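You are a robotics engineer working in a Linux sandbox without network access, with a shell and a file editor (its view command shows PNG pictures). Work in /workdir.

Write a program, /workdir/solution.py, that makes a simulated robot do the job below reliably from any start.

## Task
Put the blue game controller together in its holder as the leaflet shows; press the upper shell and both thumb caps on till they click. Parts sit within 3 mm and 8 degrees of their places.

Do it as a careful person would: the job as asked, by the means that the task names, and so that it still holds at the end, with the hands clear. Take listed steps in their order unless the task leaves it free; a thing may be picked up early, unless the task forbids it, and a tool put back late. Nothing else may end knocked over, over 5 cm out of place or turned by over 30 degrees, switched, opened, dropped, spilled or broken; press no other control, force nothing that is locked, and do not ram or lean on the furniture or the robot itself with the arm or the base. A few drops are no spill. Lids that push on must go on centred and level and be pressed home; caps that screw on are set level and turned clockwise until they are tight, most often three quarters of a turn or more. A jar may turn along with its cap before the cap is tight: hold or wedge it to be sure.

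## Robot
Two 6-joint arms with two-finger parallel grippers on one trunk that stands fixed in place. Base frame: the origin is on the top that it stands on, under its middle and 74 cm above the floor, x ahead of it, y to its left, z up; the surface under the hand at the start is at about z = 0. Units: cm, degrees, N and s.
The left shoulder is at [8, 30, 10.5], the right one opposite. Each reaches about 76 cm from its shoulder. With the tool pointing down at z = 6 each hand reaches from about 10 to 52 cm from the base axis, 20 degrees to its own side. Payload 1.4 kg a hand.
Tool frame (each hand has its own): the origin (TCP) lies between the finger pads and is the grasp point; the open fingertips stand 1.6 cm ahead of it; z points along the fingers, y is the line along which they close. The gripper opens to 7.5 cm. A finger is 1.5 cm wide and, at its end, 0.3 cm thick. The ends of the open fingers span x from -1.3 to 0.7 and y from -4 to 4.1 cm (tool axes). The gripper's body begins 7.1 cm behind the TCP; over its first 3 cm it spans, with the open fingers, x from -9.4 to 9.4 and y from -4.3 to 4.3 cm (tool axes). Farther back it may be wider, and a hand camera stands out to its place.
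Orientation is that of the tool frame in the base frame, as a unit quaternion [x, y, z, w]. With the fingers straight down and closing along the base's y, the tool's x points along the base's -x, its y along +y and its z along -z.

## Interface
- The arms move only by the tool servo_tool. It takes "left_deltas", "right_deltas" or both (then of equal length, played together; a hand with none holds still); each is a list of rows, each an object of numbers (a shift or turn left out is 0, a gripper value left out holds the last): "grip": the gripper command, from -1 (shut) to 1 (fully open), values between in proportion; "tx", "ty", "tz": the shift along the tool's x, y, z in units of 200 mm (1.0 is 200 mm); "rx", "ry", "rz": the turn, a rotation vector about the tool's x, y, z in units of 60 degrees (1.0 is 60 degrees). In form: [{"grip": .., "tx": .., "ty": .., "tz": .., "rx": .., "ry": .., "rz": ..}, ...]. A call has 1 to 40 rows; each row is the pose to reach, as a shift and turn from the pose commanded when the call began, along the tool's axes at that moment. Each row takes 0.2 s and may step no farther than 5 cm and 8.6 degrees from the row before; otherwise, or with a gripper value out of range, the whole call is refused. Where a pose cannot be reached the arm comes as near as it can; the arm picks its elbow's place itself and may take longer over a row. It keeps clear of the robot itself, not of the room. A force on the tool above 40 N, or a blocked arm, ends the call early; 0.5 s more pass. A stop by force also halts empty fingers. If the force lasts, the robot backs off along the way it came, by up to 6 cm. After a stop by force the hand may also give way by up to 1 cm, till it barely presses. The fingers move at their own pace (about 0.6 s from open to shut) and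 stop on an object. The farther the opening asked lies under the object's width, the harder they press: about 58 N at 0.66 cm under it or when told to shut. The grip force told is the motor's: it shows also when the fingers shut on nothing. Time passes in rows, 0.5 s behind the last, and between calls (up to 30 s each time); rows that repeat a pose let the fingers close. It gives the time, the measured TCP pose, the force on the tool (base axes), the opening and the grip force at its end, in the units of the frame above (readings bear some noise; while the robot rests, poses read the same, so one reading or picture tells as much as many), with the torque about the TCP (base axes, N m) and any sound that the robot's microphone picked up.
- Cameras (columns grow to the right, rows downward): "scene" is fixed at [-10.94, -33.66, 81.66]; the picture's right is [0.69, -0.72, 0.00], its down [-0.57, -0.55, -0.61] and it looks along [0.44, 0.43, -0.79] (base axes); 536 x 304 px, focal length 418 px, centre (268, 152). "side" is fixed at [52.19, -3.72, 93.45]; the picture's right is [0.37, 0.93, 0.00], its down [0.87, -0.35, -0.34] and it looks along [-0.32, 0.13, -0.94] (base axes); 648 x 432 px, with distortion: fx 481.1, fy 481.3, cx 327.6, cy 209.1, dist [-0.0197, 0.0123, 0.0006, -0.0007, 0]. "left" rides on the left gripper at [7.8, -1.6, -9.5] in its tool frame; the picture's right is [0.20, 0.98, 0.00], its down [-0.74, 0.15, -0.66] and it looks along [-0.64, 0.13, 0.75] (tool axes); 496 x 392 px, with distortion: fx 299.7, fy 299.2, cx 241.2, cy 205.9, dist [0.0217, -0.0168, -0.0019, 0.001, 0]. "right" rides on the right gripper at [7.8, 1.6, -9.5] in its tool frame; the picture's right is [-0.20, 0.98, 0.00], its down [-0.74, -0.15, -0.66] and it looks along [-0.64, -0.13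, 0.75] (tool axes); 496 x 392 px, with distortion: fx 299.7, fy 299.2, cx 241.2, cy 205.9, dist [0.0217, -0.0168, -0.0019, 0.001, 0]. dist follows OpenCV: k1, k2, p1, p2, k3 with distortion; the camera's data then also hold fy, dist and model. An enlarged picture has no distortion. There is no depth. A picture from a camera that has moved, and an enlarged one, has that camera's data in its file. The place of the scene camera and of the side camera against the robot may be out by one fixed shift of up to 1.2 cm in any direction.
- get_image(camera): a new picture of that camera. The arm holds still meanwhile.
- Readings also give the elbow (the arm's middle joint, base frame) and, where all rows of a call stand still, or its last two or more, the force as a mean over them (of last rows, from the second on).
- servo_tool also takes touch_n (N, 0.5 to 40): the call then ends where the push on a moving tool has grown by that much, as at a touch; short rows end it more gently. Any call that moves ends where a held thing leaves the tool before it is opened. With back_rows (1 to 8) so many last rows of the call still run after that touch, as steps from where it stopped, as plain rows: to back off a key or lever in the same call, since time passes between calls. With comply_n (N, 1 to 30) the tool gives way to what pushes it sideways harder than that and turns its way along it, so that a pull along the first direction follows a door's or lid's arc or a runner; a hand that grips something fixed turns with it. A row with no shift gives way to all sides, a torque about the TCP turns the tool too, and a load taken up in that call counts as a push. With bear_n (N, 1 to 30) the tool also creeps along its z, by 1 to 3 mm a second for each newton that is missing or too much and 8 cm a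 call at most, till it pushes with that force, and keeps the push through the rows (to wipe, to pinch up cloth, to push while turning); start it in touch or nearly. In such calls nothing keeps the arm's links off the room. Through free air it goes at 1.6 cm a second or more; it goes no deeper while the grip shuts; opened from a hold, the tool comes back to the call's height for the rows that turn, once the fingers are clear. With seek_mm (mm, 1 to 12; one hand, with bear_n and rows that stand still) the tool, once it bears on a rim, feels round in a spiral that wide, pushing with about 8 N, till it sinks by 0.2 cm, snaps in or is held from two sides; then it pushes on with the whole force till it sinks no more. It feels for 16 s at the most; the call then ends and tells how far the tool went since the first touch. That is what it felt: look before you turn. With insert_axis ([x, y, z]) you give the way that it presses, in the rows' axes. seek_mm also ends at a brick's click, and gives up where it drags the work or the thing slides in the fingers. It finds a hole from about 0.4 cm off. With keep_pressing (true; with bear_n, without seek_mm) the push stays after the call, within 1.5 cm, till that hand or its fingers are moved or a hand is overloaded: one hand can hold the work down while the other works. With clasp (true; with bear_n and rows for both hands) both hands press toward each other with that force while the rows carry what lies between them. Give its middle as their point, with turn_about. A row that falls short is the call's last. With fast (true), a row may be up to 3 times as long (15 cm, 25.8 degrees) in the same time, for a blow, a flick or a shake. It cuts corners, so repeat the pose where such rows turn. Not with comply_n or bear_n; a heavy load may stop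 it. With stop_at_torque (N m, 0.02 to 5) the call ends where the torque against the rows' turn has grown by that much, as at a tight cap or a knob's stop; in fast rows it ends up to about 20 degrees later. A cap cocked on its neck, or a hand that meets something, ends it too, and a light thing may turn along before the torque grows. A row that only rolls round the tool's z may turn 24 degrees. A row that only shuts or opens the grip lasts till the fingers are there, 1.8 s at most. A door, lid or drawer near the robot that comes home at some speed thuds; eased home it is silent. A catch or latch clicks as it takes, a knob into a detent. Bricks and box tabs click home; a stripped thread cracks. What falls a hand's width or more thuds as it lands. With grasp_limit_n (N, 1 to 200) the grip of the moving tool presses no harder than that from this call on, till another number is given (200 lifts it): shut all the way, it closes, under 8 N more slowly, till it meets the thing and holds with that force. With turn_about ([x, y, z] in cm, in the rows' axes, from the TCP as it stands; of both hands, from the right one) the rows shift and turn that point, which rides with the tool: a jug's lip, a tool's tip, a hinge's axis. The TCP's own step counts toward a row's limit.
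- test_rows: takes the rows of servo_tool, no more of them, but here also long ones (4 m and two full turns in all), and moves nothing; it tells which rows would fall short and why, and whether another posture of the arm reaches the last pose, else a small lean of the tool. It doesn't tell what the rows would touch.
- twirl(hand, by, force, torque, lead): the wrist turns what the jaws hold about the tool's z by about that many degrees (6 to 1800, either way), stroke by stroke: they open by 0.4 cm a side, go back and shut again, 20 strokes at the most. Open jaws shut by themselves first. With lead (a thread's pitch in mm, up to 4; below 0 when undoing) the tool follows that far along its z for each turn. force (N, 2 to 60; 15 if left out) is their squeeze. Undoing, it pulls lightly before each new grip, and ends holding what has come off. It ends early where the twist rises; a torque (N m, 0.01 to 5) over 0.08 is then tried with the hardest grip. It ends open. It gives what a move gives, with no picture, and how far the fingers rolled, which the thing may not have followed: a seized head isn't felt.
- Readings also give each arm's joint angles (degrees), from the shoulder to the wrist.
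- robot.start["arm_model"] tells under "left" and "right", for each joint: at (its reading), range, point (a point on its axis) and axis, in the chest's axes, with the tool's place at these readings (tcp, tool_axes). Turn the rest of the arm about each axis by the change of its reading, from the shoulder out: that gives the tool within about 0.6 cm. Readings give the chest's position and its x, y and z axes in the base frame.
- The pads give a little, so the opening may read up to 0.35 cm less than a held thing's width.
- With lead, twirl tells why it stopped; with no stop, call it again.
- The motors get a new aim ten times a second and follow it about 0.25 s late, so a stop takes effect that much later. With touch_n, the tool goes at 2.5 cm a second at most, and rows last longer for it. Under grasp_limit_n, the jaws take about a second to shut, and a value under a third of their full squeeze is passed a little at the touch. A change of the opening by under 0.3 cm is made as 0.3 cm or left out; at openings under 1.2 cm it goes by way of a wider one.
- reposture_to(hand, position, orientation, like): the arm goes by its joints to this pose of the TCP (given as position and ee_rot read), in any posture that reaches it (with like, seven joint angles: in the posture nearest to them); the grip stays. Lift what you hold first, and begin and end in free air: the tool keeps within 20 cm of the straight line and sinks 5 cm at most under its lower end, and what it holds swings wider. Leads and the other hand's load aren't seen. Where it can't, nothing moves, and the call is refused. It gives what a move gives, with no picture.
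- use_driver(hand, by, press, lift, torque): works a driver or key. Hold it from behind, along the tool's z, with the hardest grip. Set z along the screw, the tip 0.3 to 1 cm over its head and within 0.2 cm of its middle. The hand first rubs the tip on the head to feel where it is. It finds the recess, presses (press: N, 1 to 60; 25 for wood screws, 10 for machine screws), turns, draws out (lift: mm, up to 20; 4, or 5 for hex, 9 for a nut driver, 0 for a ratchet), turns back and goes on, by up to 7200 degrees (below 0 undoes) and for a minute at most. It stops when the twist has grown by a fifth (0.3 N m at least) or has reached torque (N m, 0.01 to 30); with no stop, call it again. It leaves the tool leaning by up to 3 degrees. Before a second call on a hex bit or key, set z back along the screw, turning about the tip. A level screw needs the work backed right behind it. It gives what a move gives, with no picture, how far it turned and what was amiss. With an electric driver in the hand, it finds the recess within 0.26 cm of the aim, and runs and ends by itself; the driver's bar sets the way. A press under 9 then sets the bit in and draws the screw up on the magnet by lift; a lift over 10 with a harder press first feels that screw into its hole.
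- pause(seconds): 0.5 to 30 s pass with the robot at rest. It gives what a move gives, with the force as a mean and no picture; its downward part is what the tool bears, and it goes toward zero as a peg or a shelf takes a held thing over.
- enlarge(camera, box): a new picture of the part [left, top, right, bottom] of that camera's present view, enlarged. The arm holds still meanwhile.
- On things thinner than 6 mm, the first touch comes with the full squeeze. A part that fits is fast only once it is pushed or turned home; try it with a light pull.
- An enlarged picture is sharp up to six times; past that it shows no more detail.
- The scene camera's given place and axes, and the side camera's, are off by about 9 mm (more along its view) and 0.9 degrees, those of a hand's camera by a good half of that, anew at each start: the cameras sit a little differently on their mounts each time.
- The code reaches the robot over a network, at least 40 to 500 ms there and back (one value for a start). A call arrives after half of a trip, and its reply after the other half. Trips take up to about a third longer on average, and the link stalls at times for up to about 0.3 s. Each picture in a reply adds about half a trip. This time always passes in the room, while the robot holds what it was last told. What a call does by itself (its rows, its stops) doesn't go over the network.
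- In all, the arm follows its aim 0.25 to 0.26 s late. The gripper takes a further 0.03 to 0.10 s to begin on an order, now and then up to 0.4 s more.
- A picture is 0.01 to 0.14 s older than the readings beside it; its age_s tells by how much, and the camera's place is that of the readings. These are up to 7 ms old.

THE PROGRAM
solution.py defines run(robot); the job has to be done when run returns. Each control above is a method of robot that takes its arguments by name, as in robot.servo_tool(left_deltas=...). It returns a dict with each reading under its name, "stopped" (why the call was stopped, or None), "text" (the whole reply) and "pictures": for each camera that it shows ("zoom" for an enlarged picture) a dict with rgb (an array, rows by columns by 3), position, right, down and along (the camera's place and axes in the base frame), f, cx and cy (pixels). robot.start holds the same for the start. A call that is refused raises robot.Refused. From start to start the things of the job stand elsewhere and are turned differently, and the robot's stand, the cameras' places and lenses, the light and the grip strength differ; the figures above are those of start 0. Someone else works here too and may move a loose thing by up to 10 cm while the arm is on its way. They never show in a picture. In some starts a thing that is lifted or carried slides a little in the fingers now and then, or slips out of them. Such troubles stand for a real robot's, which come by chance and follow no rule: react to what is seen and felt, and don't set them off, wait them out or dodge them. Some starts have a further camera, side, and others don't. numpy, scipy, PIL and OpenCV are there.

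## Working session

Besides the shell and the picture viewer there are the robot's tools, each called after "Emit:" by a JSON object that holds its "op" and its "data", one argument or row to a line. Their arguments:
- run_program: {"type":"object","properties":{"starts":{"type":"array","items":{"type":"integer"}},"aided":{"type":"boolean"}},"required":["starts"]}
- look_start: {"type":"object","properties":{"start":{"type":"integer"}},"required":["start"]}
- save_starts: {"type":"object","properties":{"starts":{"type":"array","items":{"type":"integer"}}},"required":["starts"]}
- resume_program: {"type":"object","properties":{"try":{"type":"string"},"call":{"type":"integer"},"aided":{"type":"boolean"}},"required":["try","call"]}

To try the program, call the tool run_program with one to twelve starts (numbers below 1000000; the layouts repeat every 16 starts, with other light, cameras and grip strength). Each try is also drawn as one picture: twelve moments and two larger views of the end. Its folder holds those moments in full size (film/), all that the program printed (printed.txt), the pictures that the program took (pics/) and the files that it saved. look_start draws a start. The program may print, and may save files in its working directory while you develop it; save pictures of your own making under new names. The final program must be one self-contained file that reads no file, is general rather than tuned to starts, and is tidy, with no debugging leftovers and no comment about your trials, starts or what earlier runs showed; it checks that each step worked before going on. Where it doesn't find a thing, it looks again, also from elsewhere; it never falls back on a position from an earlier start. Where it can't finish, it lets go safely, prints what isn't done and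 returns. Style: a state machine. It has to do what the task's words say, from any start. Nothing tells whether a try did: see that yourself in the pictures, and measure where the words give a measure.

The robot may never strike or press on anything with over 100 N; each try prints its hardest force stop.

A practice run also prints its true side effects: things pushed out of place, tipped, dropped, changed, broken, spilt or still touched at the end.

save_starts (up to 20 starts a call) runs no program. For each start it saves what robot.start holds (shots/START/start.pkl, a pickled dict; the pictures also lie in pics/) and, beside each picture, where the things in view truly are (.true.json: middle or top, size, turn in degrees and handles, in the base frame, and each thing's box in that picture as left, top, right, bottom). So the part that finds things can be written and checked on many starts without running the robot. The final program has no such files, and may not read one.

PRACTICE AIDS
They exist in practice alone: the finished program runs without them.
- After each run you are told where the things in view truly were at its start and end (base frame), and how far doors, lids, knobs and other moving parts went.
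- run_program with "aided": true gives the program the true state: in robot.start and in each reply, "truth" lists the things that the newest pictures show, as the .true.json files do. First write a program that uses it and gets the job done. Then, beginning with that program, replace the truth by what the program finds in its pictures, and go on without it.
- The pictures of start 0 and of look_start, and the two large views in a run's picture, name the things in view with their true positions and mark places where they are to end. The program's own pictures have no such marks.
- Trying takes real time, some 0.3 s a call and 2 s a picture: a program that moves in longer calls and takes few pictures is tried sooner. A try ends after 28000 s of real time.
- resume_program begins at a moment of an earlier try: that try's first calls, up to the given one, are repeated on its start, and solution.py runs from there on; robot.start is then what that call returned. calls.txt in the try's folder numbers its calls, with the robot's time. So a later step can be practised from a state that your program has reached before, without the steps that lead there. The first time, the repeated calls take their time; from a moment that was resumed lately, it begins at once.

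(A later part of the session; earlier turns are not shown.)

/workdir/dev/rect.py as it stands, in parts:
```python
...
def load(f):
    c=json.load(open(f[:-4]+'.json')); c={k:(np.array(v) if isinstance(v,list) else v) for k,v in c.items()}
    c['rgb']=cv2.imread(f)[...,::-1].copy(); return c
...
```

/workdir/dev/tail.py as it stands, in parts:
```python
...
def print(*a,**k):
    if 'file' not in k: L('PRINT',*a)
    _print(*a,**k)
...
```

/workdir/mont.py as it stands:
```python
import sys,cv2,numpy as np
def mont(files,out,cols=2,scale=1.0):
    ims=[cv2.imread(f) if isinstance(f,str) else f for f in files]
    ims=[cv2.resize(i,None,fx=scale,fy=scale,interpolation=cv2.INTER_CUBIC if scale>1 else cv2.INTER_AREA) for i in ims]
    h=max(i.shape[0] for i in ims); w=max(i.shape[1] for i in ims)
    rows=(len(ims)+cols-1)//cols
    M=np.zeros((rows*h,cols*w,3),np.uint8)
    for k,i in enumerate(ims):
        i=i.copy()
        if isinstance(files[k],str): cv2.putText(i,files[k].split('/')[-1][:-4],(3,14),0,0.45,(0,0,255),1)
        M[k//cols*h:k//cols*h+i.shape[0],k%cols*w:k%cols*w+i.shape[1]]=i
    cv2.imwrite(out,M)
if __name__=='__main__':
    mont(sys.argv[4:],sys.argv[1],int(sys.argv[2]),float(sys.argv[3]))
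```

```bash
cd /workdir
cat src/h_bench.py src/f_room.py
```

```text
# ---------------------------------------------------------------- the bench and what lies on it

CELL, CLUTTER_HEIGHT = 0.5, 3.2
CELLS = np.stack(np.meshgrid(np.arange(-10, 72, CELL), np.arange(-55, 90, CELL), [0.0], indexing="ij"), -1)[:, :, 0]
EMPTY_HOLDER = joined([(PLATE, np.eye(4)), (LOWER_SHELL, np.eye(4))])
FACING_YAW = -90.0


def at_cells(grid, points):
    index = np.round((points[..., :2] - CELLS[0, 0, :2]) / CELL).astype(int)
    return grid[tuple(np.moveaxis(np.clip(index, 0, np.array(grid.shape) - 1), -1, 0))]


def in_sight(view, cells, solids, slant):
    """Which cells a view shows, at less than `slant` degrees from straight above."""
    pixels, depth = view.project(cells)
    eye = view.pose[:3, 3]
    shown = view.holds(pixels, 4) & (depth > 1)
    shown &= np.linalg.norm(cells[..., :2] - eye[:2], axis=-1) < eye[2] * np.tan(np.radians(slant))
    for solid in solids:
        shown[shown] = ~solid.hides(eye, cells[shown], 0.4)
    return shown


class TopView:
    """A view laid out on the table's cells, with its colours told against the table's."""

    def __init__(self, view, shown):
        colours = opponent(view.sample(view.project(CELLS)[0]))
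        greenest = np.quantile(colours[shown, 1], 0.6)
        table = np.median(colours[shown & (colours[..., 1] <= greenest)], axis=0)
        light, red, yellow = np.moveaxis(colours - table, -1, 0)
        self.view, self.shown = view, shown
        grey = (red > 0.08) & (yellow > -0.3)
        self.tints = {"warm": (red > 0.25) & (yellow > 0.3), "blue": yellow < -0.3,
                      "green": (red < -0.11) & (yellow > -0.2), "light": grey & (light > 0.15),
                      "dark": grey & (light < -0.22) & (yellow < 0.2)}
        self.bare = (np.hypot(red, yellow) < 0.11) & (light < 0.3) & ~self.tints["dark"]

    def blobs(self, tint, height):
        """Middle, area and length of each patch of a tint, for things of about this height."""
        mask = ndimage.binary_closing(self.tints[tint] & self.shown, np.ones((3, 3)))
        labels, count = ndimage.label(mask, np.ones((3, 3)))
        for label in range(1, count + 1):
            cells = CELLS[labels == label]
            middle = self.view.on_plane(self.view.project(cells.mean(0))[0], height)[0]
            yield middle, len(cells) * CELL ** 2, 2 * np.linalg.norm(cells - cells.mean(0), axis=1).max()


class Clutter:
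    """The cells on which something stands, as one obstacle."""

    def __init__(self, taken):
        self.distance = ndimage.distance_transform_edt(~taken) * CELL

    def gaps(self, points):
        return np.maximum(at_cells(self.distance, points), points[..., 2] - CLUTTER_HEIGHT)


class Bench:
    """What is known about the holder, the parts and the table round them."""

    def __init__(self, link):
        self.left, self.right = Hand(link, "left"), Hand(link, "right")
        self.cameras = [Camera(link, name) for name in ("scene", "side") if name in link.start["pictures"]]
        self.parts = controller_parts()
        self.shell, self.built = self.parts[0], {"lower shell"}
        self.free, self.taken = np.zeros((2, *CELLS.shape[:2]), bool)
        self.holder = self.leaflet = self.relief = self.furniture = self.table = None

    # ------------------------------------------------ the holder

    def find_holder(self, camera):
        """Look for the lower shell on its plate."""
        view = camera.look()
        shown = in_sight(view, CELLS, [], 72) & (np.abs(CELLS[..., 0] - 30) < 25) & (np.abs(CELLS[..., 1] - 10) < 50)
        if shown.sum() < 400:
            return False
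        yaws = FACING_YAW + np.arange(-30, 31, 5)
        fits = [best_fit(camera.look(middle, 28), EMPTY_HOLDER, [flat(*middle[:2], 0, yaw) for yaw in yaws],
                         3.0, (1, 1, *camera.doubt, 6), camera.in_front())
                for middle, area, _ in TopView(view, shown).blobs("blue", RIM) if area > 30]
        best = max(fits, key=lambda fit: fit.score, default=None)
        if best is not None and best.score > 0.3:
            self.put_holder(flat(*best.pose[:2, 3], 0, yaw_of(best.pose)))
        return self.holder is not None

    def put_holder(self, T):
        self.holder, self.furniture = T, furniture(T, self.leaflet)
        local = apply(inv(T), CELLS)
        self.table = (local[..., 0] > -31.5) & (np.abs(local[..., 1] + 3) < 40)
        self.table &= np.all([solid.gaps(CELLS) > 0 for solid in self.furniture], axis=0)
        self.relief = Relief(self.assembly()[0], T)

    def find_leaflet(self, hand):
        """See how the leaflet stands behind the holder."""
        guesses = [self.holder @ flat(0, LEAFLET_SETBACK, 0, yaw) for yaw in range(-6, 7, 2)]
        fit = best_fit(hand.look(), leaflet_mesh(), guesses, 6.0, (2, 2, 0.2, 1, 1, 3), hand.in_front())
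        if fit.score > 0.45 and fit.doubt[:2].max() < 0.6:
            self.leaflet = flat(*fit.pose[:2, 3], 0, yaw_of(fit.pose))
            self.put_holder(self.holder)

    def set_built(self, part, built):
        """Note whether a part is in its seat.  The lower shell takes along what is built into it."""
        self.built = self.built | {part.name} if built else self.built - {part.name}
        self.relief, part.pose = Relief(self.assembly()[0], self.holder), None
        self.shell.mesh = shell_with(self.contents())

    def contents(self):
        return [part for part in self.parts[1:] if part.name in self.built]

    def exposed(self):
        """The built parts that nothing covers or holds fast: the lower shell, then the others from the top down."""
        inside = [part for part in self.contents()[::-1] if part.name != "battery" or "board" not in self.built]
        if "lower shell" not in self.built:
            return []
        return [self.shell] if "upper shell" in self.built else [self.shell, *inside]

    def overlook(self, yaw, back=0.0):
        """A tool pose from which the hand camera shows the controller or, from farther `back`, the whole holder."""
        return self.holder @ flat(0, 0, 13, yaw - FACING_YAW) @ DOWN @ pose((back, 0, 0))

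    def over_holder(self, point, margin=0.0):
        return bounds(PLATE, self.holder).gaps(np.r_[point[:2], -2.0]) < margin

    def assembly(self, names=None):
        """The named things in the holder (or else all of them) as one mesh, and the others as placed meshes."""
        things = {"plate": (PLATE, np.eye(4))}
        if "lower shell" in self.built:
            things["lower shell"] = LOWER_SHELL, np.eye(4)
            things.update({part.name: (part.mesh, part.seat) for part in self.contents()})
        names = [name for name in names or () if name in things] or list(things)
        return (joined([things[name] for name in names]),
                [(mesh, self.holder @ T) for name, (mesh, T) in things.items() if name not in names])

    def assembly_height(self):
        return self.assembly()[0].points[:, 2].max()

    def sight_holder(self, camera, view, radius):
        """Fit the holder, if the view shows it."""
        corners = apply(self.holder, OUTLINE @ np.eye(2, 3))
        if in_sight(view, corners, self.blinds(camera), 66).mean() < 0.5:
            return None
        mesh, front = self.assembly()[0], camera.in_front()
        guess = sweep(view, mesh, [self.holder @ flat(yaw=yaw) for yaw in (-6, -3, 0, 3, 6)], radius, front)
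        if not guess:
            return None
        fit = close_fit([view], mesh, guess[0][1], (1, 1, *camera.doubt, 4), front)
        return fit if fit.score > 0.42 else None

    # ------------------------------------------------ the parts

    def blinds(self, camera):
        """Solids that hide the table from a camera."""
        return self.furniture + (gripper_solids(camera.pose, camera.opening) if isinstance(camera, Hand) else [])

    def surroundings(self, camera, view, point):
        """The placed meshes that a view may show round a part at a point."""
        holder = self.assembly()[0], self.holder
        if self.over_holder(point, 0.5):
            return camera.in_front() + [backdrop(view, *holder)]
        return camera.in_front() + [holder] * int(self.over_holder(point, 5.0))

    def lies_flat(self, part, T, leeway=1.0):
        on_table = T[2, 3] < 0.75 * leeway or not part.broad
        return tilt_of(T) < 5.5 * leeway and on_table and not self.over_holder(apply(T, part.middle))

    @staticmethod
    def slack(camera, part, tilt=None):
        """How far a part may seem to be off.  A small one that stands on the table tells little of the hand's tilt."""
        spin = 0.01 if part.round else 6
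        if tilt is not None:
            return 1, 1, 0.1 * tilt, tilt, tilt, spin
        tilts = camera.doubt[1:] if part.broad else np.maximum(camera.doubt[1:] - 1.2, 0.1)
        return 1, 1, camera.doubt[0], *tilts, spin

    def locate(self, camera, view, part, near, radius, anyhow=False):
        """Fit a part within a radius of a point: upright, or else leaning on something.  If it has
        fallen, or may lie `anyhow`, also tipped over.  On the holder it has to stand out from what is built."""
        others, height = self.surroundings(camera, view, near), self.relief.height(near)
        on_table = not self.over_holder(near)

        def fit(poses, point, reach, tilt=None, tries=3):
            guesses = poses if point is None else [flat(*point[:2], height) @ T for T in poses]
            best = best_fit(view, part.mesh, guesses, reach, self.slack(camera, part, tilt), others, tries)
            if not on_table:
                best.likeness -= 3 * np.clip(0.06 - novelty(view, part.mesh, best.pose, others), 0, 0.1)
            return best

        upright, askew = fit(part.upright, near, radius), []
        if on_table and upright.likeness > 0.65:
            return upright
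        if part.broad or part.fallen or not on_table:
            leaning = [part.resting(upright.pose[:3, :3] @ turn((x, y, 0)))
                       for x, y in itertools.product((-14, 0, 14), repeat=2)]
            askew.append(fit(leaning, apply(upright.pose, part.middle), 1.0, 8))
        if part.tipped and (part.fallen or anyhow):
            askew.append(fit(part.tipped, near, radius, 8, 5))
            upright = likest([upright, fit(part.upright, apply(askew[-1].pose, part.middle), 1.0)])
        if part.pose is not None and not self.lies_flat(part, part.pose):
            askew.append(fit([part.pose], None, radius / 2, 8))
        best = likest(askew or [upright])
        better = best.likeness > upright.likeness + 0.06 * on_table and not self.lies_flat(part, best.pose)
        return best if better else upright

    def missing(self):
        """The parts that aren't known to lie anywhere; of two that look alike only the first."""
        unknown = [part for part in self.parts if part.name not in self.built and part.pose is None]
        return [part for k, part in enumerate(unknown) if all(part.mesh is not other.mesh for other in unknown[:k])]

    def lose(self, part, seen_at=None):
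        """Note that a part may now lie anywhere and anyhow."""
        part.pose = seen_at
        for other in self.parts:
            other.fallen |= other.mesh is part.mesh

    def search(self, camera):
        """Look for the missing parts on the table in a camera's view."""
        view = camera.look()
        holder = self.sight_holder(camera, view, 5.0)
        with camera.from_afar():
            if holder is not None:
                camera.anchor(holder, self.holder)
                view.pose = self.holder @ inv(holder.pose) @ view.pose
            shown = in_sight(view, CELLS, self.blinds(camera) + [bounds(PLATE, self.holder)], 66) & self.table
            if shown.sum() >= 200:
                self.sort_out(camera, TopView(view, shown))
                self.chart(camera, view)

    def sort_out(self, camera, top):
        """Go through the blobs in a view that may be missing parts."""
        for tint in top.tints:
            for middle, area, length in top.blobs(tint, 1.0):
                parts = [part for part in self.missing() if part.tint == tint and length < 25
                         and 1 / (1 + part.fallen) <= area / part.areas[0] and area / part.areas[1] <= 1 + part.fallen]
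                known = [apply(part.pose, part.middle) for part in self.lying() if part.tint == tint]
                if parts and all(norm(point[:2] - middle[:2]) > 2.0 for point in known):
                    size = max(norm(part.size) for part in parts)
                    self.identify(camera, parts, middle, 1.0 + max(size / 8, (length - size) / 2))

    def search_holder(self, camera, part, first):
        """Look over the holder bit by bit for a part that has fallen on it, beginning near a point."""
        span = 4.0 if part.broad else 2.5
        spots = apply(self.holder, [(x, y, 1.5) for x in np.linspace(span - 10, 10 - span, round(10 / span))
                                    for y in np.linspace(span - 7.2, 7.2 - span, round(7.2 / span))])
        fits = []
        for spot in sorted(spots, key=lambda spot: norm(spot - first)):
            fit = self.locate(camera, camera.look(spot, norm(part.size) + 2 * span), part, spot, span)
            if part.shown_by(fit) and not self.is_built(part, fit.pose):
                fits.append(fit)
                if fit.likeness > 0.62:
                    break
        if fits:
            self.found(part, likest(fits).pose)

    def found(self, part, T):
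        """Note where a part lies.  Seen from afar, it may seem to float or to be sunk in the table."""
        low = apply(T, part.outline)[:, 2].min()
        part.pose = flat(*T[:2, 3], 0, yaw_of(T)) if self.lies_flat(part, T) else raised(T, max(-low, 0.0))

    def is_built(self, part, T):
        """Whether what has been taken for a part is really a like one in its seat."""
        return any(other.name in self.built and other.resembles(part)
                   and norm((apply(self.holder @ other.seat, other.middle) - apply(T, part.middle))[:2]) < 1.2
                   for other in self.parts)

    def identify(self, camera, parts, middle, radius):
        """Take a closer look at a blob that may be one of some parts."""
        view = camera.look(middle, max(norm(part.size) for part in parts) + 2 * radius)
        rivals = [part for part in self.parts if part.name not in self.built
                  and (part in parts or part.resembles(parts[0]) and part.mesh is not parts[0].mesh)]
        fit, part = max(((self.locate(camera, view, part, middle, radius), part) for part in rivals),
                        key=lambda pair: pair[0].likeness)
        if part in parts and part.shown_by(fit):
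            self.found(part, fit.pose)

    def lying_on(self, part):
        """A part that lies on top of this one, if any."""
        points = apply(part.pose, part.outline)
        return next((other for other in self.lying(part)
                     if apply(other.pose, other.outline)[:, 2].mean() > points[:, 2].mean() + 0.5
                     and (bounds(other.mesh, other.pose).gaps(points) < -0.4).mean() > 0.08), None)

    def lying(self, but=None):
        return [part for part in self.parts if part.pose is not None and part is not but]

    # ------------------------------------------------ room on the table

    def things(self, but=None):
        """Solids round the holder and the parts."""
        shell = block(self.holder, (*OUTLINE.min(0), -5), (*OUTLINE.max(0), self.assembly_height()))
        return [bounds(PLATE, self.holder), shell] + [bounds(part.mesh, part.pose) for part in self.lying(but)]

    def chart(self, camera, view, held=()):
        """Note which cells a hand's view shows bare and which taken by things that aren't known."""
        shown = in_sight(view, CELLS, self.blinds(camera) + self.things() + list(held), 58) & self.table
        if isinstance(camera, Hand) and shown.sum() > 200:
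            bare = ndimage.binary_closing(TopView(view, shown).bare | ~shown, border_value=1)
            self.free[shown], self.taken[shown] = bare[shown], ~bare[shown]

    def covered_by(self, part):
        return np.zeros_like(self.free) if part.pose is None else bounds(part.mesh, part.pose).gaps(CELLS) < 1.2

    def room(self, hand, part=None):
        """The obstacles for a hand: the fixed ones, and the loose ones too if it is to handle a part."""
        loose = []
        if part is not None:
            loose = self.things(part)[2:] + [self.relief, Clutter(self.taken & ~self.covered_by(part) | ~self.table)]
        return Room(hand, self.right if hand is self.left else self.left, self.furniture, loose)

    def elbow_room(self, part, free, own_place):
        """For each cell, the distance to the nearest one that isn't free for the part."""
        free = np.where(self.covered_by(part), own_place, free) & self.table
        free &= np.all([thing.gaps(CELLS) > 0 for thing in self.things(part)], axis=0)
        return ndimage.distance_transform_edt(ndimage.binary_closing(free)) * CELL

    def viewpoint(self, unseen):
        """The hand and pose that show the most of the unseen cells, and all the cells that they show."""
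        cells, options = CELLS[unseen][::8], []
        for hand in (self.left, self.right):
            room = self.room(hand)
            for (radius, height, pitch), bearing, roll in itertools.product(
                    ((14, 12, 5), (24, 12, 0), (34, 12, 0), (44, 12, 0), (24, 20, 18), (34, 20, 18)),
                    range(-80, 81, 16), (-105, -70, -35, 0, 35, 70, 105)):
                T = room.waypoint(radius, bearing, 0, height) @ pose(rotation=turn((0, -pitch, 0)) @ turn((0, 0, roll)))
                T = T @ pose(rotation=turn((0, 15 * (abs(roll) > 60), 0)))
                options.append((self.shows(hand, T, cells).sum() * (1.0 if hand is self.left else 0.6), hand, T, room))
        for gain, hand, T, room in sorted(options, key=lambda option: -option[0]):
            if gain > 12 and room.cost(T, FULL_OPENING, 0.0) < 5 and room.route(T, FULL_OPENING):
                return hand, T, self.shows(hand, T, CELLS)
        return None

    def shows(self, hand, T, cells):
        hand.lens.pose = T @ hand.mount
        blinds = self.furniture[:2] + [bounds(LOWER_SHELL, raised(self.holder, 1.0))] + gripper_solids(T, FULL_OPENING)
        return in_sight(hand.lens, cells, blinds, 55)

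    def work_area(self, extra=0.0):
        """The cells within reach on which parts may lie: ahead of the robot, from the wall to the next station."""
        reach = np.min([np.linalg.norm(CELLS[..., :2] - hand.arm.base, axis=-1) for hand in (self.left, self.right)], 0)
        station = (apply(inv(self.holder), CELLS)[..., 0] < 40 + extra) & (CELLS[..., 0] > 8 - extra)
        return self.table & station & (reach > 7) & (reach < 60)


# ---------------------------------------------------------------- what is in the way

class Solid:
    """A convex obstacle: the hull of some corners."""

    def __init__(self, corners):
        planes = np.unique(ConvexHull(corners).equations.round(5), axis=0)
        self.normals, self.offsets = planes[:, :3], -planes[:, 3]

    def gaps(self, points):
        return (points @ self.normals.T - self.offsets).max(-1)

    def hides(self, eye, points, margin):
        """Whether the line of sight to each point comes closer than `margin`."""
        outside = self.normals @ eye - self.offsets - margin
        rate = (points - eye) @ self.normals.T
        share = -outside / np.where(np.abs(rate) < 1e-6, 1e-6, rate)
        enters = np.where(rate <= -1e-6, share, 0).max(-1)
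        leaves = np.where(rate > -1e-6, share, 1).min(-1)
        return np.maximum(enters, 0) < np.minimum(leaves, 1)


class Relief:
    """A placed mesh as an obstacle that follows its shape as seen from above."""

    STEP, CORNER, SHAPE = 0.2, np.array([-13.0, -10.0, 0.0]), np.array([131, 101, 36])

    def __init__(self, mesh, T):
        self.to_local = inv(T)
        self.heights = np.full(self.SHAPE[:2], -1.0, np.float32)
        faces = mesh.points[mesh.faces]
        for face in faces[np.argsort(faces[..., 2].max(1))]:
            cv2.fillConvexPoly(self.heights, self.index(face)[:, [1, 0]].copy(), face[:, 2].max())
        outside = self.STEP * np.arange(self.SHAPE[2]) > self.heights[..., None]
        self.distance = self.STEP * (ndimage.distance_transform_edt(outside) - ndimage.distance_transform_edt(~outside))

    def index(self, local):
        return np.clip(np.round((local - self.CORNER) / self.STEP), 0, self.SHAPE - 1).astype(np.int32)

    def gaps(self, points):
        local = apply(self.to_local, points)
        index = self.index(local)
        within, beyond = self.distance[tuple(index.T)], np.linalg.norm(local - self.CORNER - self.STEP * index, axis=1)
        return np.where(beyond < self.STEP, within, np.hypot(within, beyond))

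    def height(self, point):
        """How high a thing rests that lies about a point."""
        around = self.index(apply(self.to_local, point) + np.c_[circle(0.8), np.zeros(20)])
        return max(float(np.median(self.heights[around[:, 0], around[:, 1]])), 0.0)


def block(T, low, high):
    return Solid(apply(T, list(itertools.product(*zip(low, high)))))


def bounds(mesh, T):
    """The box round a placed mesh, drawn down into the table."""
    corners = apply(T, list(itertools.product(*zip(mesh.points.min(0), mesh.points.max(0)))))
    return Solid(np.vstack([corners, corners - (0, 0, 5)]))


def furniture(holder, leaflet):
    """The fixed things of the station, which is laid out round the holder: its leaflet and the next
    station's, the side wall, and the robot's camera pole.  A leaflet that wasn't seen is given more room."""
    def stand(T, margin):
        section = [(-2 - margin, -5), (10.8 - margin, 26.5), (20, 26.5), (20, -5)]
        return Solid(apply(T, [(x, y, z) for x in (-21 - margin, 21 + margin) for y, z in section]))

    own = stand(holder @ flat(0, LEAFLET_SETBACK), 1.0) if leaflet is None else stand(leaflet, 0.0)
    return [own, stand(holder @ flat(62, LEAFLET_SETBACK), 1.0),
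            block(holder, (-60, -99, -9), (-33.5, 99, 150)), block(np.eye(4), (-4.5, -4.5, -9), (4.5, 4.5, 40))]


def lowest_tip(tool, opening):
    return apply(tool, [(x, y * opening / 2, FINGER_TIP) for x in (0.7, -0.44) for y in (1, -1)])[:, 2].min()


def gripper_solids(tool, opening):
    fingers = np.split(apply(tool, finger_mesh(opening).points), 2)
    return [Solid(finger) for finger in fingers] + [block(tool, (-9.4, -6.2, -12), (0.2, 6.2, -6))]


class Room:
    """Judges poses and finds routes for one hand, while the other one waits at home."""

    def __init__(self, hand, other_hand, fixed, loose):
        self.hand, self.arm, self.fixed, self.loose = hand, hand.arm, fixed, loose
        self.other = other_hand.arm.balls(other_hand.home_joints, FULL_OPENING)[::2]
        self.base = Solid([(x, y, z) for x, y in circle(5.0, *self.arm.base, 10) for z in (-5, 18)])

    def gaps(self, joints, tool, opening):
        """The least gaps in cm to the fixed and to the loose things.  The gripper's body is given
        more room from the loose ones than the fingertips, as the hand's tilt is unsure."""
        balls = self.arm.balls(joints, opening, tool)
        centres, radii = balls[:, :3], balls[:, 3]
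        apart = cdist(centres, self.other[:, :3]) - radii[:, None] - self.other[:, 3]
        above = (centres[:, 2] - radii)[radii > 0]
        own_base = (self.base.gaps(centres) - radii)[len(LINK_RADII):]
        fixed = [(thing.gaps(centres) - radii).min() for thing in self.fixed]
        sway = np.clip(0.15 * (np.linalg.norm(centres - tool[:3, 3], axis=1) - 5), 0, 1.1)
        loose = [(thing.gaps(centres) - np.maximum(radii, sway)).min() for thing in self.loose]
        return min(apart.min() - 2, above.min() + 1, own_base.min(), *fixed), min([9.0] + loose)

    def cost(self, tool, opening, rise):
        """How awkward it is to come down on a tool pose from `rise` above it; inf if it can't be done."""
        total = 0.0
        for T in (tool, backed(tool, rise)):
            joints = self.arm.solve(T)
            if joints is None:
                return np.inf
            fixed, loose = self.gaps(joints, T, opening)
            if fixed < -0.3 or lowest_tip(T, opening) < 0.1:
                return np.inf
            spare = np.minimum(joints - self.arm.range[:, 0], self.arm.range[:, 1] - joints).min()
            total += (max(3.0 - fixed, 0) ** 3 + 60 * (fixed < 0.3) + 20 * max(0.8 - loose, 0) ** 2
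                      + (max(12 - spare, 0) / 5) ** 2 + (joints[-1] / 120) ** 2 + (max(20 - joints[2], 0) / 5) ** 2)
        return total

    def leg(self, first, second):
        """Poses and joint angles on the way between two (pose, joints) stops, at an even climb."""
        (A, a), (B, b) = first, second
        count = 1
        while True:
            shares = np.arange(count + 1) / count
            joints = [a + share * (b - a) for share in shares]
            poses = [self.arm.chain(q)[0] for q in joints]
            ends = step_between(poses[0], A), step_between(poses[-1], B)
            poses = [nudged(T, ends[0] + share * (ends[1] - ends[0])) for T, share in zip(poses, shares)]
            for T, share in zip(poses, shares):
                T[2, 3] = A[2, 3] + share * (B[2, 3] - A[2, 3])
            steps = [step_between(S, T) for S, T in zip(poses, poses[1:])]
            excess = max(max(norm(s[:3]) / 3.5, norm(s[3:]) / 7.5) for s in steps)
            if excess <= 1:
                return list(zip(poses, joints))[1:]
            count = int(count * excess) + 1

    def detours(self, ends):
        """Lists of poses by way of which the hand may go between two (pose, joints) stops."""
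        height = max(T[2, 3] for T, _ in ends)
        bearings = [self.arm.bearing(T) for T, _ in ends]
        rolls = [joints[-1] for _, joints in ends]
        yield []
        for radius in (34, 28, 40):
            first, last = (self.waypoint(radius, bearing, roll, height) for bearing, roll in zip(bearings, rolls))
            yield from ([first], [last], [first, last])
            for bearing in (np.mean(bearings), -20, -40):
                yield [self.waypoint(radius, bearing, 0, height)]
                yield [first, *(self.waypoint(radius, bearing, roll, height) for roll in rolls), last]
        for distance, direction in itertools.product((5, 10), range(0, 360, 45)):
            first, last = (pose(turn((0, 0, direction))[:, 0] * distance) @ T for T, _ in ends)
            yield from ([first], [last], [first, last])

    def route(self, goal, opening):
        """Poses that lead to the goal clear of the fixed things, or None."""
        ends = [(self.hand.pose, self.hand.joints), (goal, self.arm.solve(goal, margin=0.0))]
        if ends[1][1] is None:
            return None
        wanted = min([1.8] + [self.gaps(joints, T, opening)[0] for T, joints in ends]) - 0.3
        best, widest = None, min(wanted - 0.3, 0.3)
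        for detour in self.detours(ends):
            stops = [ends[0], *((T, self.arm.solve(T, margin=0.0)) for T in detour), ends[1]]
            if any(joints is None for _, joints in stops):
                continue
            way = [step for pair in zip(stops, stops[1:]) for step in self.leg(*pair)]
            gap = min(self.gaps(joints, T, opening)[0] for T, joints in way)
            if gap > widest:
                best, widest = [T for T, _ in way], gap
            if widest >= wanted:
                break
        return best

    def waypoint(self, radius, bearing, roll, height):
        """The tool pointing straight down from a wrist at this radius and bearing."""
        wrist = apply(inv(self.arm.tool), self.arm.points[-1])
        return (flat(*self.arm.base, height, bearing) @ flat(radius, yaw=roll * self.arm.axes[-1, 2])
                @ DOWN @ pose((-wrist[0], -wrist[1], 0)))
```

View /workdir/runs/061_start154/pics/000_scene.png

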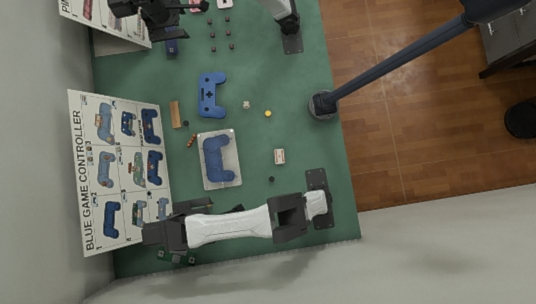

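Emit:
{"op": "save_starts", "data": {
  "starts": [154]
}}

```text
shots/154: start.pkl, pics/000_scene.true.json, pics/000_right.true.json, pics/000_left.true.json, pics/000_side.true.json
```

```bash
cd /workdir; cat dev/load.py; cat src/e_arm.py; cat src/a_head.py; python3 - <<'E'
import json
for t in json.load(open('shots/154/pics/000_scene.true.json')) if True else []:
    print(t)
E
```

```text
import pickle,sys,time,json,os,glob
sys.path.insert(0,'/workdir'); sys.path.insert(0,'/workdir/dev')
for f in sorted(glob.glob('/workdir/src/[a-z]_*.py')): exec(compile(open(f).read(),f,'exec'))
from layouts import *
np.set_printoptions(precision=2,suppress=True,linewidth=200)
class FakeRobot:
    Refused=KeyError
    def __init__(s,st): s.start=pickle.load(open(f'/workdir/shots/{st}/start.pkl','rb'))
    def get_image(s,camera): return dict(s.start,text='')
    def enlarge(s,camera,box):
        v=View(s.start['pictures'][camera]); k=v.width/(box[2]-box[0])
        M=np.float32([[k,0,-k*box[0]+(k-1)/2],[0,k,-k*box[1]+(k-1)/2]])
        return {'text':'','pictures':{'zoom':dict(rgb=cv2.warpAffine(v.rgb,M,(v.width,v.height),flags=cv2.INTER_CUBIC),f=v.f*k,cx=k*(v.centre[0]+.5-box[0]),cy=k*(v.centre[1]+.5-box[1]))}}
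def draw(view,placed,gamma=0.8,scale=1):
    im=np.clip(255*(np.maximum(view.rgb,0)/255)**gamma,0,255).astype('u1')[...,::-1].copy()
    if scale!=1: im=cv2.resize(im,None,fx=scale,fy=scale,interpolation=cv2.INTER_CUBIC)
    for k,(mesh,T) in enumerate(placed):
        e=Edges(view,mesh,T,placed[:k]+placed[k+1:],spacing=4)
        if len(e):
            e.search(3); g,b=e.match(T,1.2)
            for p,bb in zip(e.pixels,b): cv2.circle(im,tuple(np.round((p+0.5)*scale-0.5).astype(int)),1 if scale>1.4 else 0,(0,255,0) if bb>0.4 else (0,0,255),-1)
    return im
def grid(ims,cols,path='/tmp/m.png'):
    h=max(i.shape[0] for i in ims); w=max(i.shape[1] for i in ims)
    ims=[np.pad(i,((0,h-i.shape[0]),(0,w-i.shape[1]),(0,0))) for i in ims]
    ims+=[ims[0]*0]*(-len(ims)%cols)
    cv2.imwrite(path,np.vstack([np.hstack(ims[i:i+cols]) for i in range(0,len(ims),cols)]))
def loadfit(p):
    d=pickle.load(open(p,'rb')); vs=[]
    for v in d['views']:
        V=View.__new__(View); V.rgb=cv2.imdecode(v['jpg'],1).astype(np.float32); V.height,V.width=V.rgb.shape[:2]; V.f,V.centre,V.pose=v['f'],v['centre'],v['pose']; vs.append(V)
    def M(x): m=Mesh(); vars(m).update(x); return m
    return vs,M(d['mesh']),d['guess'],d['slack'],[(M(m),T) for m,T in d['others']],d['pose']
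# ---------------------------------------------------------------- arms and hands

DOWN = pose(rotation=np.diag([-1.0, 1.0, -1.0]))
FINGER_TIP, FULL_OPENING = 1.8, 7.5
LINK_RADII = (4.6, 4.6, 5.0, 7.8, 7.8, 5.5, 4.6, 4.6, 4.6, 4.6)  # from the upper arm by the elbow to the wrist
JOINT_STIFFNESS = np.array([140, 140, 140, 18, 20, 18])  # N cm for each degree
RAIL = np.array(list(itertools.product(np.linspace(-9.4, 0.7, 6), (-4.3, -2, 0, 2, 4.3), (-7.1, -10))))
WRIST_MOTOR = np.array(list(itertools.product((0, 3, 5.9), (-3, 0, 3), (-3, 3))))
FINGER_EDGE = np.array([(x, min(0.2 + 0.27 * depth, 2.4) if depth < 6 else 2.4, FINGER_TIP - depth)
                        for depth in (0, 0.6, 1.3, 2.1, 3.1, 4.3, 6.4, 8.7)
                        for x in np.linspace(0.7, -0.44 - depth, 4)])


def raised(T, by):
    return pose((0, 0, by)) @ T


def backed(tool, rise):
    """A tool pose drawn back along the fingers until it has risen by so much."""
    return tool @ pose((0, 0, rise / tool[2, 2]))


def line(start, goal, pace):
    """Poses on the straight way to a goal, `pace` cm apart at most."""
    step = step_between(start, goal)
    count = int(max(norm(step[:3]) / pace, norm(step[3:]) / 8.0)) + 1
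    return [nudged(start, step * k / count) for k in range(1, count + 1)]


class Arm:
    """Kinematics of one arm, and balls that enclose it."""

    def __init__(self, start, side):
        model = start["arm_model"][side]
        chest = pose(start["chest position"], np.array(start["chest axes"]).T)
        self.moving = [k for k, (low, high) in enumerate(model["range"]) if high > low]
        self.at, self.range, points, axes = (np.array(model[key], float)[self.moving]
                                             for key in ("at", "range", "point", "axis"))
        self.points = apply(chest, points)
        self.axes = axes @ chest[:3, :3].T / np.linalg.norm(axes, axis=1)[:, None]
        self.tool = chest @ pose(model["tcp"], Rotation.from_matrix(np.array(model["tool_axes"]).T).as_matrix())
        self.base = self.points[0, :2]
        camera = View(start["pictures"][side]).pose
        self.camera = inv(reading_of(start, side)) @ camera

    def chain(self, joints):
        """The tool's pose, and a point on each joint's axis with that axis."""
        R, shift, points, axes = np.eye(3), np.zeros(3), [], []
        for angle, point, axis in zip(joints - self.at, self.points, self.axes):
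            points.append(R @ point + shift)
            axes.append(R @ axis)
            R = R @ turn(axis * angle)
            shift = points[-1] - R @ point
        return pose(shift, R) @ self.tool, np.array(points), np.array(axes)

    def bearing(self, T):
        """Direction in which the wrist stands out from the base when the tool is at T."""
        wrist = apply(T, apply(inv(self.tool), self.points[-1]))[:2] - self.base
        return np.degrees(np.arctan2(wrist[1], wrist[0]))

    def distance(self, T):
        return norm(T[:2, 3] - self.base)

    def solve(self, T, margin=3.0):
        """Joint angles that put the tool at T, or None."""
        if not 8 < self.distance(T) < 68:
            return None
        joints = self.at.copy()
        swing = wrap(self.bearing(T) - self.bearing(self.tool))
        joints[0] += swing * self.axes[0, 2]
        joints[-1] = wrap(joints[-1] + (yaw_of(T @ inv(self.tool)) - swing) * self.axes[-1, 2])
        if abs(joints[-1]) > self.range[-1, 1] + 30:
            return None
        weights = np.array([1, 1, 1, 0.35, 0.35, 0.35])
        for _ in range(14):
            joints = np.clip(joints, self.range[:, 0] + margin, self.range[:, 1] - margin)
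            tool, points, axes = self.chain(joints)
            miss = weights * np.r_[T[:3, 3] - tool[:3, 3],
                                   np.degrees(cv2.Rodrigues(T[:3, :3] @ tool[:3, :3].T)[0].ravel())]
            if norm(miss) < 0.05:
                return joints
            J = weights[:, None] * np.vstack([np.radians(np.cross(axes, tool[:3, 3] - points)).T, axes.T])
            step = np.linalg.solve(J.T @ J + 2e-4 * np.eye(6), J.T @ miss)
            joints = joints + step * min(1.0, 30 / np.abs(step).max())
        return None

    def lead(self, joints, force):
        """The step by which the aim has to lie beyond the tool for the soft joints to push with just this force."""
        tool, points, axes = self.chain(joints)
        torques = np.cross(axes, tool[:3, 3] - points) @ force
        return step_between(tool, self.chain(joints + torques / JOINT_STIFFNESS)[0])

    def balls(self, joints, opening, tool=None):
        """Rows of x, y, z and radius that outline the arm and its hand."""
        model, points, axes = self.chain(joints)
        links = np.vstack([np.linspace(points[1], points[2], 6)[2:], np.linspace(points[2], points[3], 6)])
        wrist = pose(points[4], np.c_[axes[4], np.cross(axes[5], axes[4]), axes[5]])
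        fingers = FINGER_EDGE + (0, opening / 2, 0)
        hand = np.vstack([self.camera[:3, 3] - 1.1 * self.camera[:3, 2], RAIL, fingers, fingers * (1, -1, 1)])
        centres = np.vstack([links, apply(model if tool is None else tool, hand), apply(wrist, WRIST_MOTOR)])
        return np.c_[centres, np.r_[LINK_RADII, 2.0, np.zeros(len(centres) - len(LINK_RADII) - 1)]]


def reading_of(reply, side):
    return pose(reply[side + "_position"], Rotation.from_quat(reply[side + "_ee_rot"]).as_matrix())


class Setback(Exception):
    """A step didn't work."""


class Link:
    """Calls the robot's controls, and counts the clicks that their replies tell of."""

    def __init__(self, robot):
        self.robot, self.start, self.clicks = robot, robot.start, 0

    def __call__(self, control, **arguments):
        try:
            reply = getattr(self.robot, control)(**arguments)
        except self.robot.Refused as refusal:
            raise Setback(f"refused: {refusal}") from refusal
        self.clicks += sum(line.startswith("heard") and ("snap" in line or "click" in line)
                           for line in reply["text"].splitlines())
        return reply


class Camera:
    def __init__(self, link, name):
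        self.link, self.name = link, name
        self.lens = View(link.start["pictures"][name])
        self.doubt = np.array([0.7, 1.0, 1.0])

    def look(self, at=None, size=None):
        """The whole view, or `size` cm around a point enlarged."""
        if at is None:
            return View(self.link("get_image", camera=self.name)["pictures"][self.name], self.lens.pose)
        reply = self.link("enlarge", camera=self.name, box=self.lens.box(at, size))
        return View(reply["pictures"]["zoom"], self.lens.pose)

    def in_front(self):
        """Placed meshes that belong to the camera's own carrier."""
        return []

    def anchor(self, seen, truth):
        """Put the camera's pose right by a thing that a fit has placed at `seen`."""
        self.lens.pose = truth @ inv(seen.pose) @ self.lens.pose

    def from_afar(self):
        return contextlib.nullcontext()


class Hand(Camera):
    """One hand with its camera.

    The readings are some millimetres and degrees off.  `error` is the step that puts them right,
    as far as the pictures have told, in axes that swing with the arm; `doubt` is how unsure the
    height and the two tilts still are.  `pose` is the reading put right.
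    """

    def __init__(self, link, name):
        super().__init__(link, name)
        self.arm = Arm(link.start, name)
        self.mount, self.calibrated = self.arm.camera, False
        self.error, self.doubt = np.zeros(6), np.array([0.5, 3.0, 3.0])
        self.joints = self.home_joints = np.array(link.start[name + "_joint angles"], float)[self.arm.moving]
        self.note(link.start)
        self.home = self.aim = self.read

    def note(self, reply):
        joints = np.array(reply[self.name + "_joint angles"], float)[self.arm.moving]
        grown = np.hypot(self.doubt, norm(joints - self.joints) * np.array([0.006, 0.02, 0.02]))
        self.doubt = np.maximum(self.doubt, np.minimum(grown, (0.4, 1.2, 1.2)))
        self.reply, self.joints = reply, joints
        self.read = reading_of(reply, self.name)
        self.opening = float(reply[self.name + "_width"])
        self.force = np.array(reply[self.name + "_ft_force"], float)

    def swing(self, T):
        return np.kron(np.eye(2), turn((0, 0, self.arm.bearing(T))))

    def put_right(self, reading):
        return nudged(reading, self.swing(reading) @ self.error)

    @property
    def pose(self):
        return self.put_right(self.read)

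    def reading_for(self, T):
        rough = nudged(T, -self.swing(T) @ self.error)
        return nudged(T, -self.swing(rough) @ self.error)

    def anchor(self, seen, truth):
        self.error = self.swing(self.read).T @ step_between(self.read, truth @ inv(seen.pose) @ self.pose)
        self.doubt = np.minimum(self.doubt, np.maximum(3 * seen.doubt[2:5], (0.08, 0.3, 0.3)))

    @contextlib.contextmanager
    def from_afar(self):
        """What a far thing tells of the hand's place holds for this one view only."""
        offset = self.error[:3].copy()
        yield
        self.error[:3] = offset

    def shift(self, by):
        """Take the hand to be so far from where it was thought to be."""
        self.error[:3] += self.swing(self.read)[:3, :3].T @ by

    # ------------------------------------------------ moving

    def play(self, poses, opening=None, gain=1.0, **options):
        """Run through poses, one a row, and give the reason for a stop.

        The soft joints lag behind `aim`, the reading that they were last sent to.  `gain` is the
        share of that lag which is made up for: none where the hand touches something.
        """
        self.aim = nudged(self.aim, gain * step_between(self.aim, self.read))
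        readings = [self.reading_for(T) for T in poses]
        readings = line(self.aim, readings[0], 4.5) + readings[1:]
        for first in range(0, len(readings), 40):
            batch = readings[first:first + 40]
            self.note(self.link("servo_tool", **self.rows(batch, opening), **options))
            self.aim = self.read if self.reply["stopped"] else batch[-1]
            if self.reply["stopped"]:
                return self.reply["stopped"]
        return None

    def rows(self, readings, opening=None):
        grip = {} if opening is None else {"grip": float(np.clip(2 * opening / FULL_OPENING - 1, -1, 1))}
        moves = [inv(self.aim) @ T for T in readings]
        values = [np.r_[move[:3, 3] / 20, turn_vector(move) / 60].tolist() for move in moves]
        return {self.name + "_deltas": [dict(zip(("tx", "ty", "tz", "rx", "ry", "rz"), row), **grip) for row in values]}

    def reaches(self, goal):
        """Ask the robot whether the hand gets to a pose nearby, with a little to spare."""
        rows = self.rows([self.reading_for(T) for T in (goal, raised(goal, -0.5))])
        return "fall short" not in self.link("test_rows", **rows)["text"]

    def go(self, goal, opening=None, pace=3.0, gain=1.0, **options):
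        start = nudged(self.aim, gain * step_between(self.aim, self.read))
        return self.play(line(self.put_right(start), goal, pace), opening, gain, **options)

    def settle(self, goal, within=0.1, pace=3.0):
        """Go to a pose, and make up for the joints' friction in further small moves."""
        stopped = self.go(goal, pace=pace, gain=0.7)
        for _ in range(3):
            miss = step_between(self.pose, goal)
            if stopped or norm(miss[:3]) + norm(miss[3:]) / 15 < within or self.force[2] > 7:
                break
            stopped = self.go(goal, gain=0.6)
        return stopped

    def set_fingers(self, opening, **options):
        self.play([self.put_right(self.aim)], opening, 0.0, **options)

    # ------------------------------------------------ looking

    def look(self, at=None, size=None):
        self.lens.pose = self.pose @ self.mount
        return super().look(at, size)

    def in_front(self):
        return [(finger_mesh(self.opening), self.pose)]

    def calibrate(self):
        """Find out from the fingers in the picture how the camera sits on its mount."""
        mesh, tool = self.in_front()[0]
        views = [self.look(), self.look(apply(tool, (-1, 0, -1)), self.opening + 3)]
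        fits = []
        for x, y in itertools.product((-1.0, 0.0, 1.0), (-0.6, 0.6)):
            guesses = [pose(views[0].pose[:3, :3] @ (y, x, depth)) @ tool for depth in np.arange(-2.0, 2.1, 0.4)]
            fits += [Fit(views[:1], mesh, T, (0.5, 0.5, 0.5, 0.4, 0.4, 0.4), reach=7)
                     for _, T in sweep(views[0], mesh, guesses, 1.0, keep=2)]
        rough = max(fits, key=lambda fit: fit.score).pose
        fit = Fit(views, mesh, pose(rough[:3, 3], tool[:3, :3]), (0.5, 0.5, 0.5, 0.1, 0.1, 0.1), reach=5, start=rough)
        if fit.score > 0.46:
            self.mount, self.calibrated = inv(fit.pose) @ views[0].pose, True


"""Assemble the blue game controller in its holder.

Every part is known as a small coloured mesh.  The hand cameras fit these meshes to the
edges in their pictures, which tells where a part lies, how it sits in the fingers and
where its seat is.  A state machine fetches, seats and checks one part after the other.
Units: cm, degrees, N.  Poses are 4x4 matrices.
"""
import contextlib
import itertools

import cv2
import numpy as np
from scipy import ndimage
from scipy.linalg import block_diag
from scipy.spatial import ConvexHull
from scipy.spatial.distance import cdist
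from scipy.spatial.transform import Rotation


# ---------------------------------------------------------------- poses

def pose(position=(0, 0, 0), rotation=None):
    T = np.eye(4)
    T[:3, 3] = position
    if rotation is not None:
        T[:3, :3] = rotation
    return T


def turn(vector):
    """Rotation matrix of a rotation vector given in degrees."""
    return cv2.Rodrigues(np.radians(np.asarray(vector, float)))[0]


def turn_vector(rotation):
    return Rotation.from_matrix(rotation[:3, :3]).as_rotvec(degrees=True)


def flat(x=0.0, y=0.0, z=0.0, yaw=0.0):
    return pose((x, y, z), turn((0, 0, yaw)))


def inv(T):
    return pose(-T[:3, :3].T @ T[:3, 3], T[:3, :3].T)


def apply(T, points):
    return np.asarray(points, float) @ T[:3, :3].T + T[:3, 3]


def yaw_of(T):
    return np.degrees(np.arctan2(T[1, 0] - T[0, 1], T[0, 0] + T[1, 1]))


def tilt_of(T):
    return np.degrees(np.arccos(np.clip(T[2, 2], -1, 1)))


def wrap(angle, period=360.0):
    return (angle + period / 2) % period - period / 2


def norm(vector):
    return float(np.linalg.norm(vector))


def nudged(T, step):
    """T shifted by step[:3] and turned about its own origin by step[3:]."""
    return pose(T[:3, 3] + step[:3], turn(step[3:]) @ T[:3, :3])


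def angle_between(A, B):
    return norm(turn_vector(inv(A) @ B))


def step_between(A, B):
    """The step that nudges A onto B."""
    return np.r_[B[:3, 3] - A[:3, 3], turn_vector(B[:3, :3] @ A[:3, :3].T)]


time_s
things
```

```bash
cd /workdir; python3 mont.py /tmp/m.png 2 1.3 runs/061_start154/pics/000_scene.png runs/061_start154/pics/000_side.png runs/061_start154/pics/000_left.png runs/061_start154/pics/006_zoom.png; cat runs/061_start154/pics/000_left.json | head -50 | tr -d '\n '
```

```text
{"position":[32.09,28.13,20.98],"right":[-0.2047,0.9788,0.0015],"down":[0.755,0.1568,0.6366],"along":[0.6229,0.1315,-0.7712],"f":299.7,"cx":241.2,"cy":205.9,"fy":299.2,"dist":[0.0217,-0.0168,-0.0019,0.001,0],"model":"radial","age_s":0.041}
```

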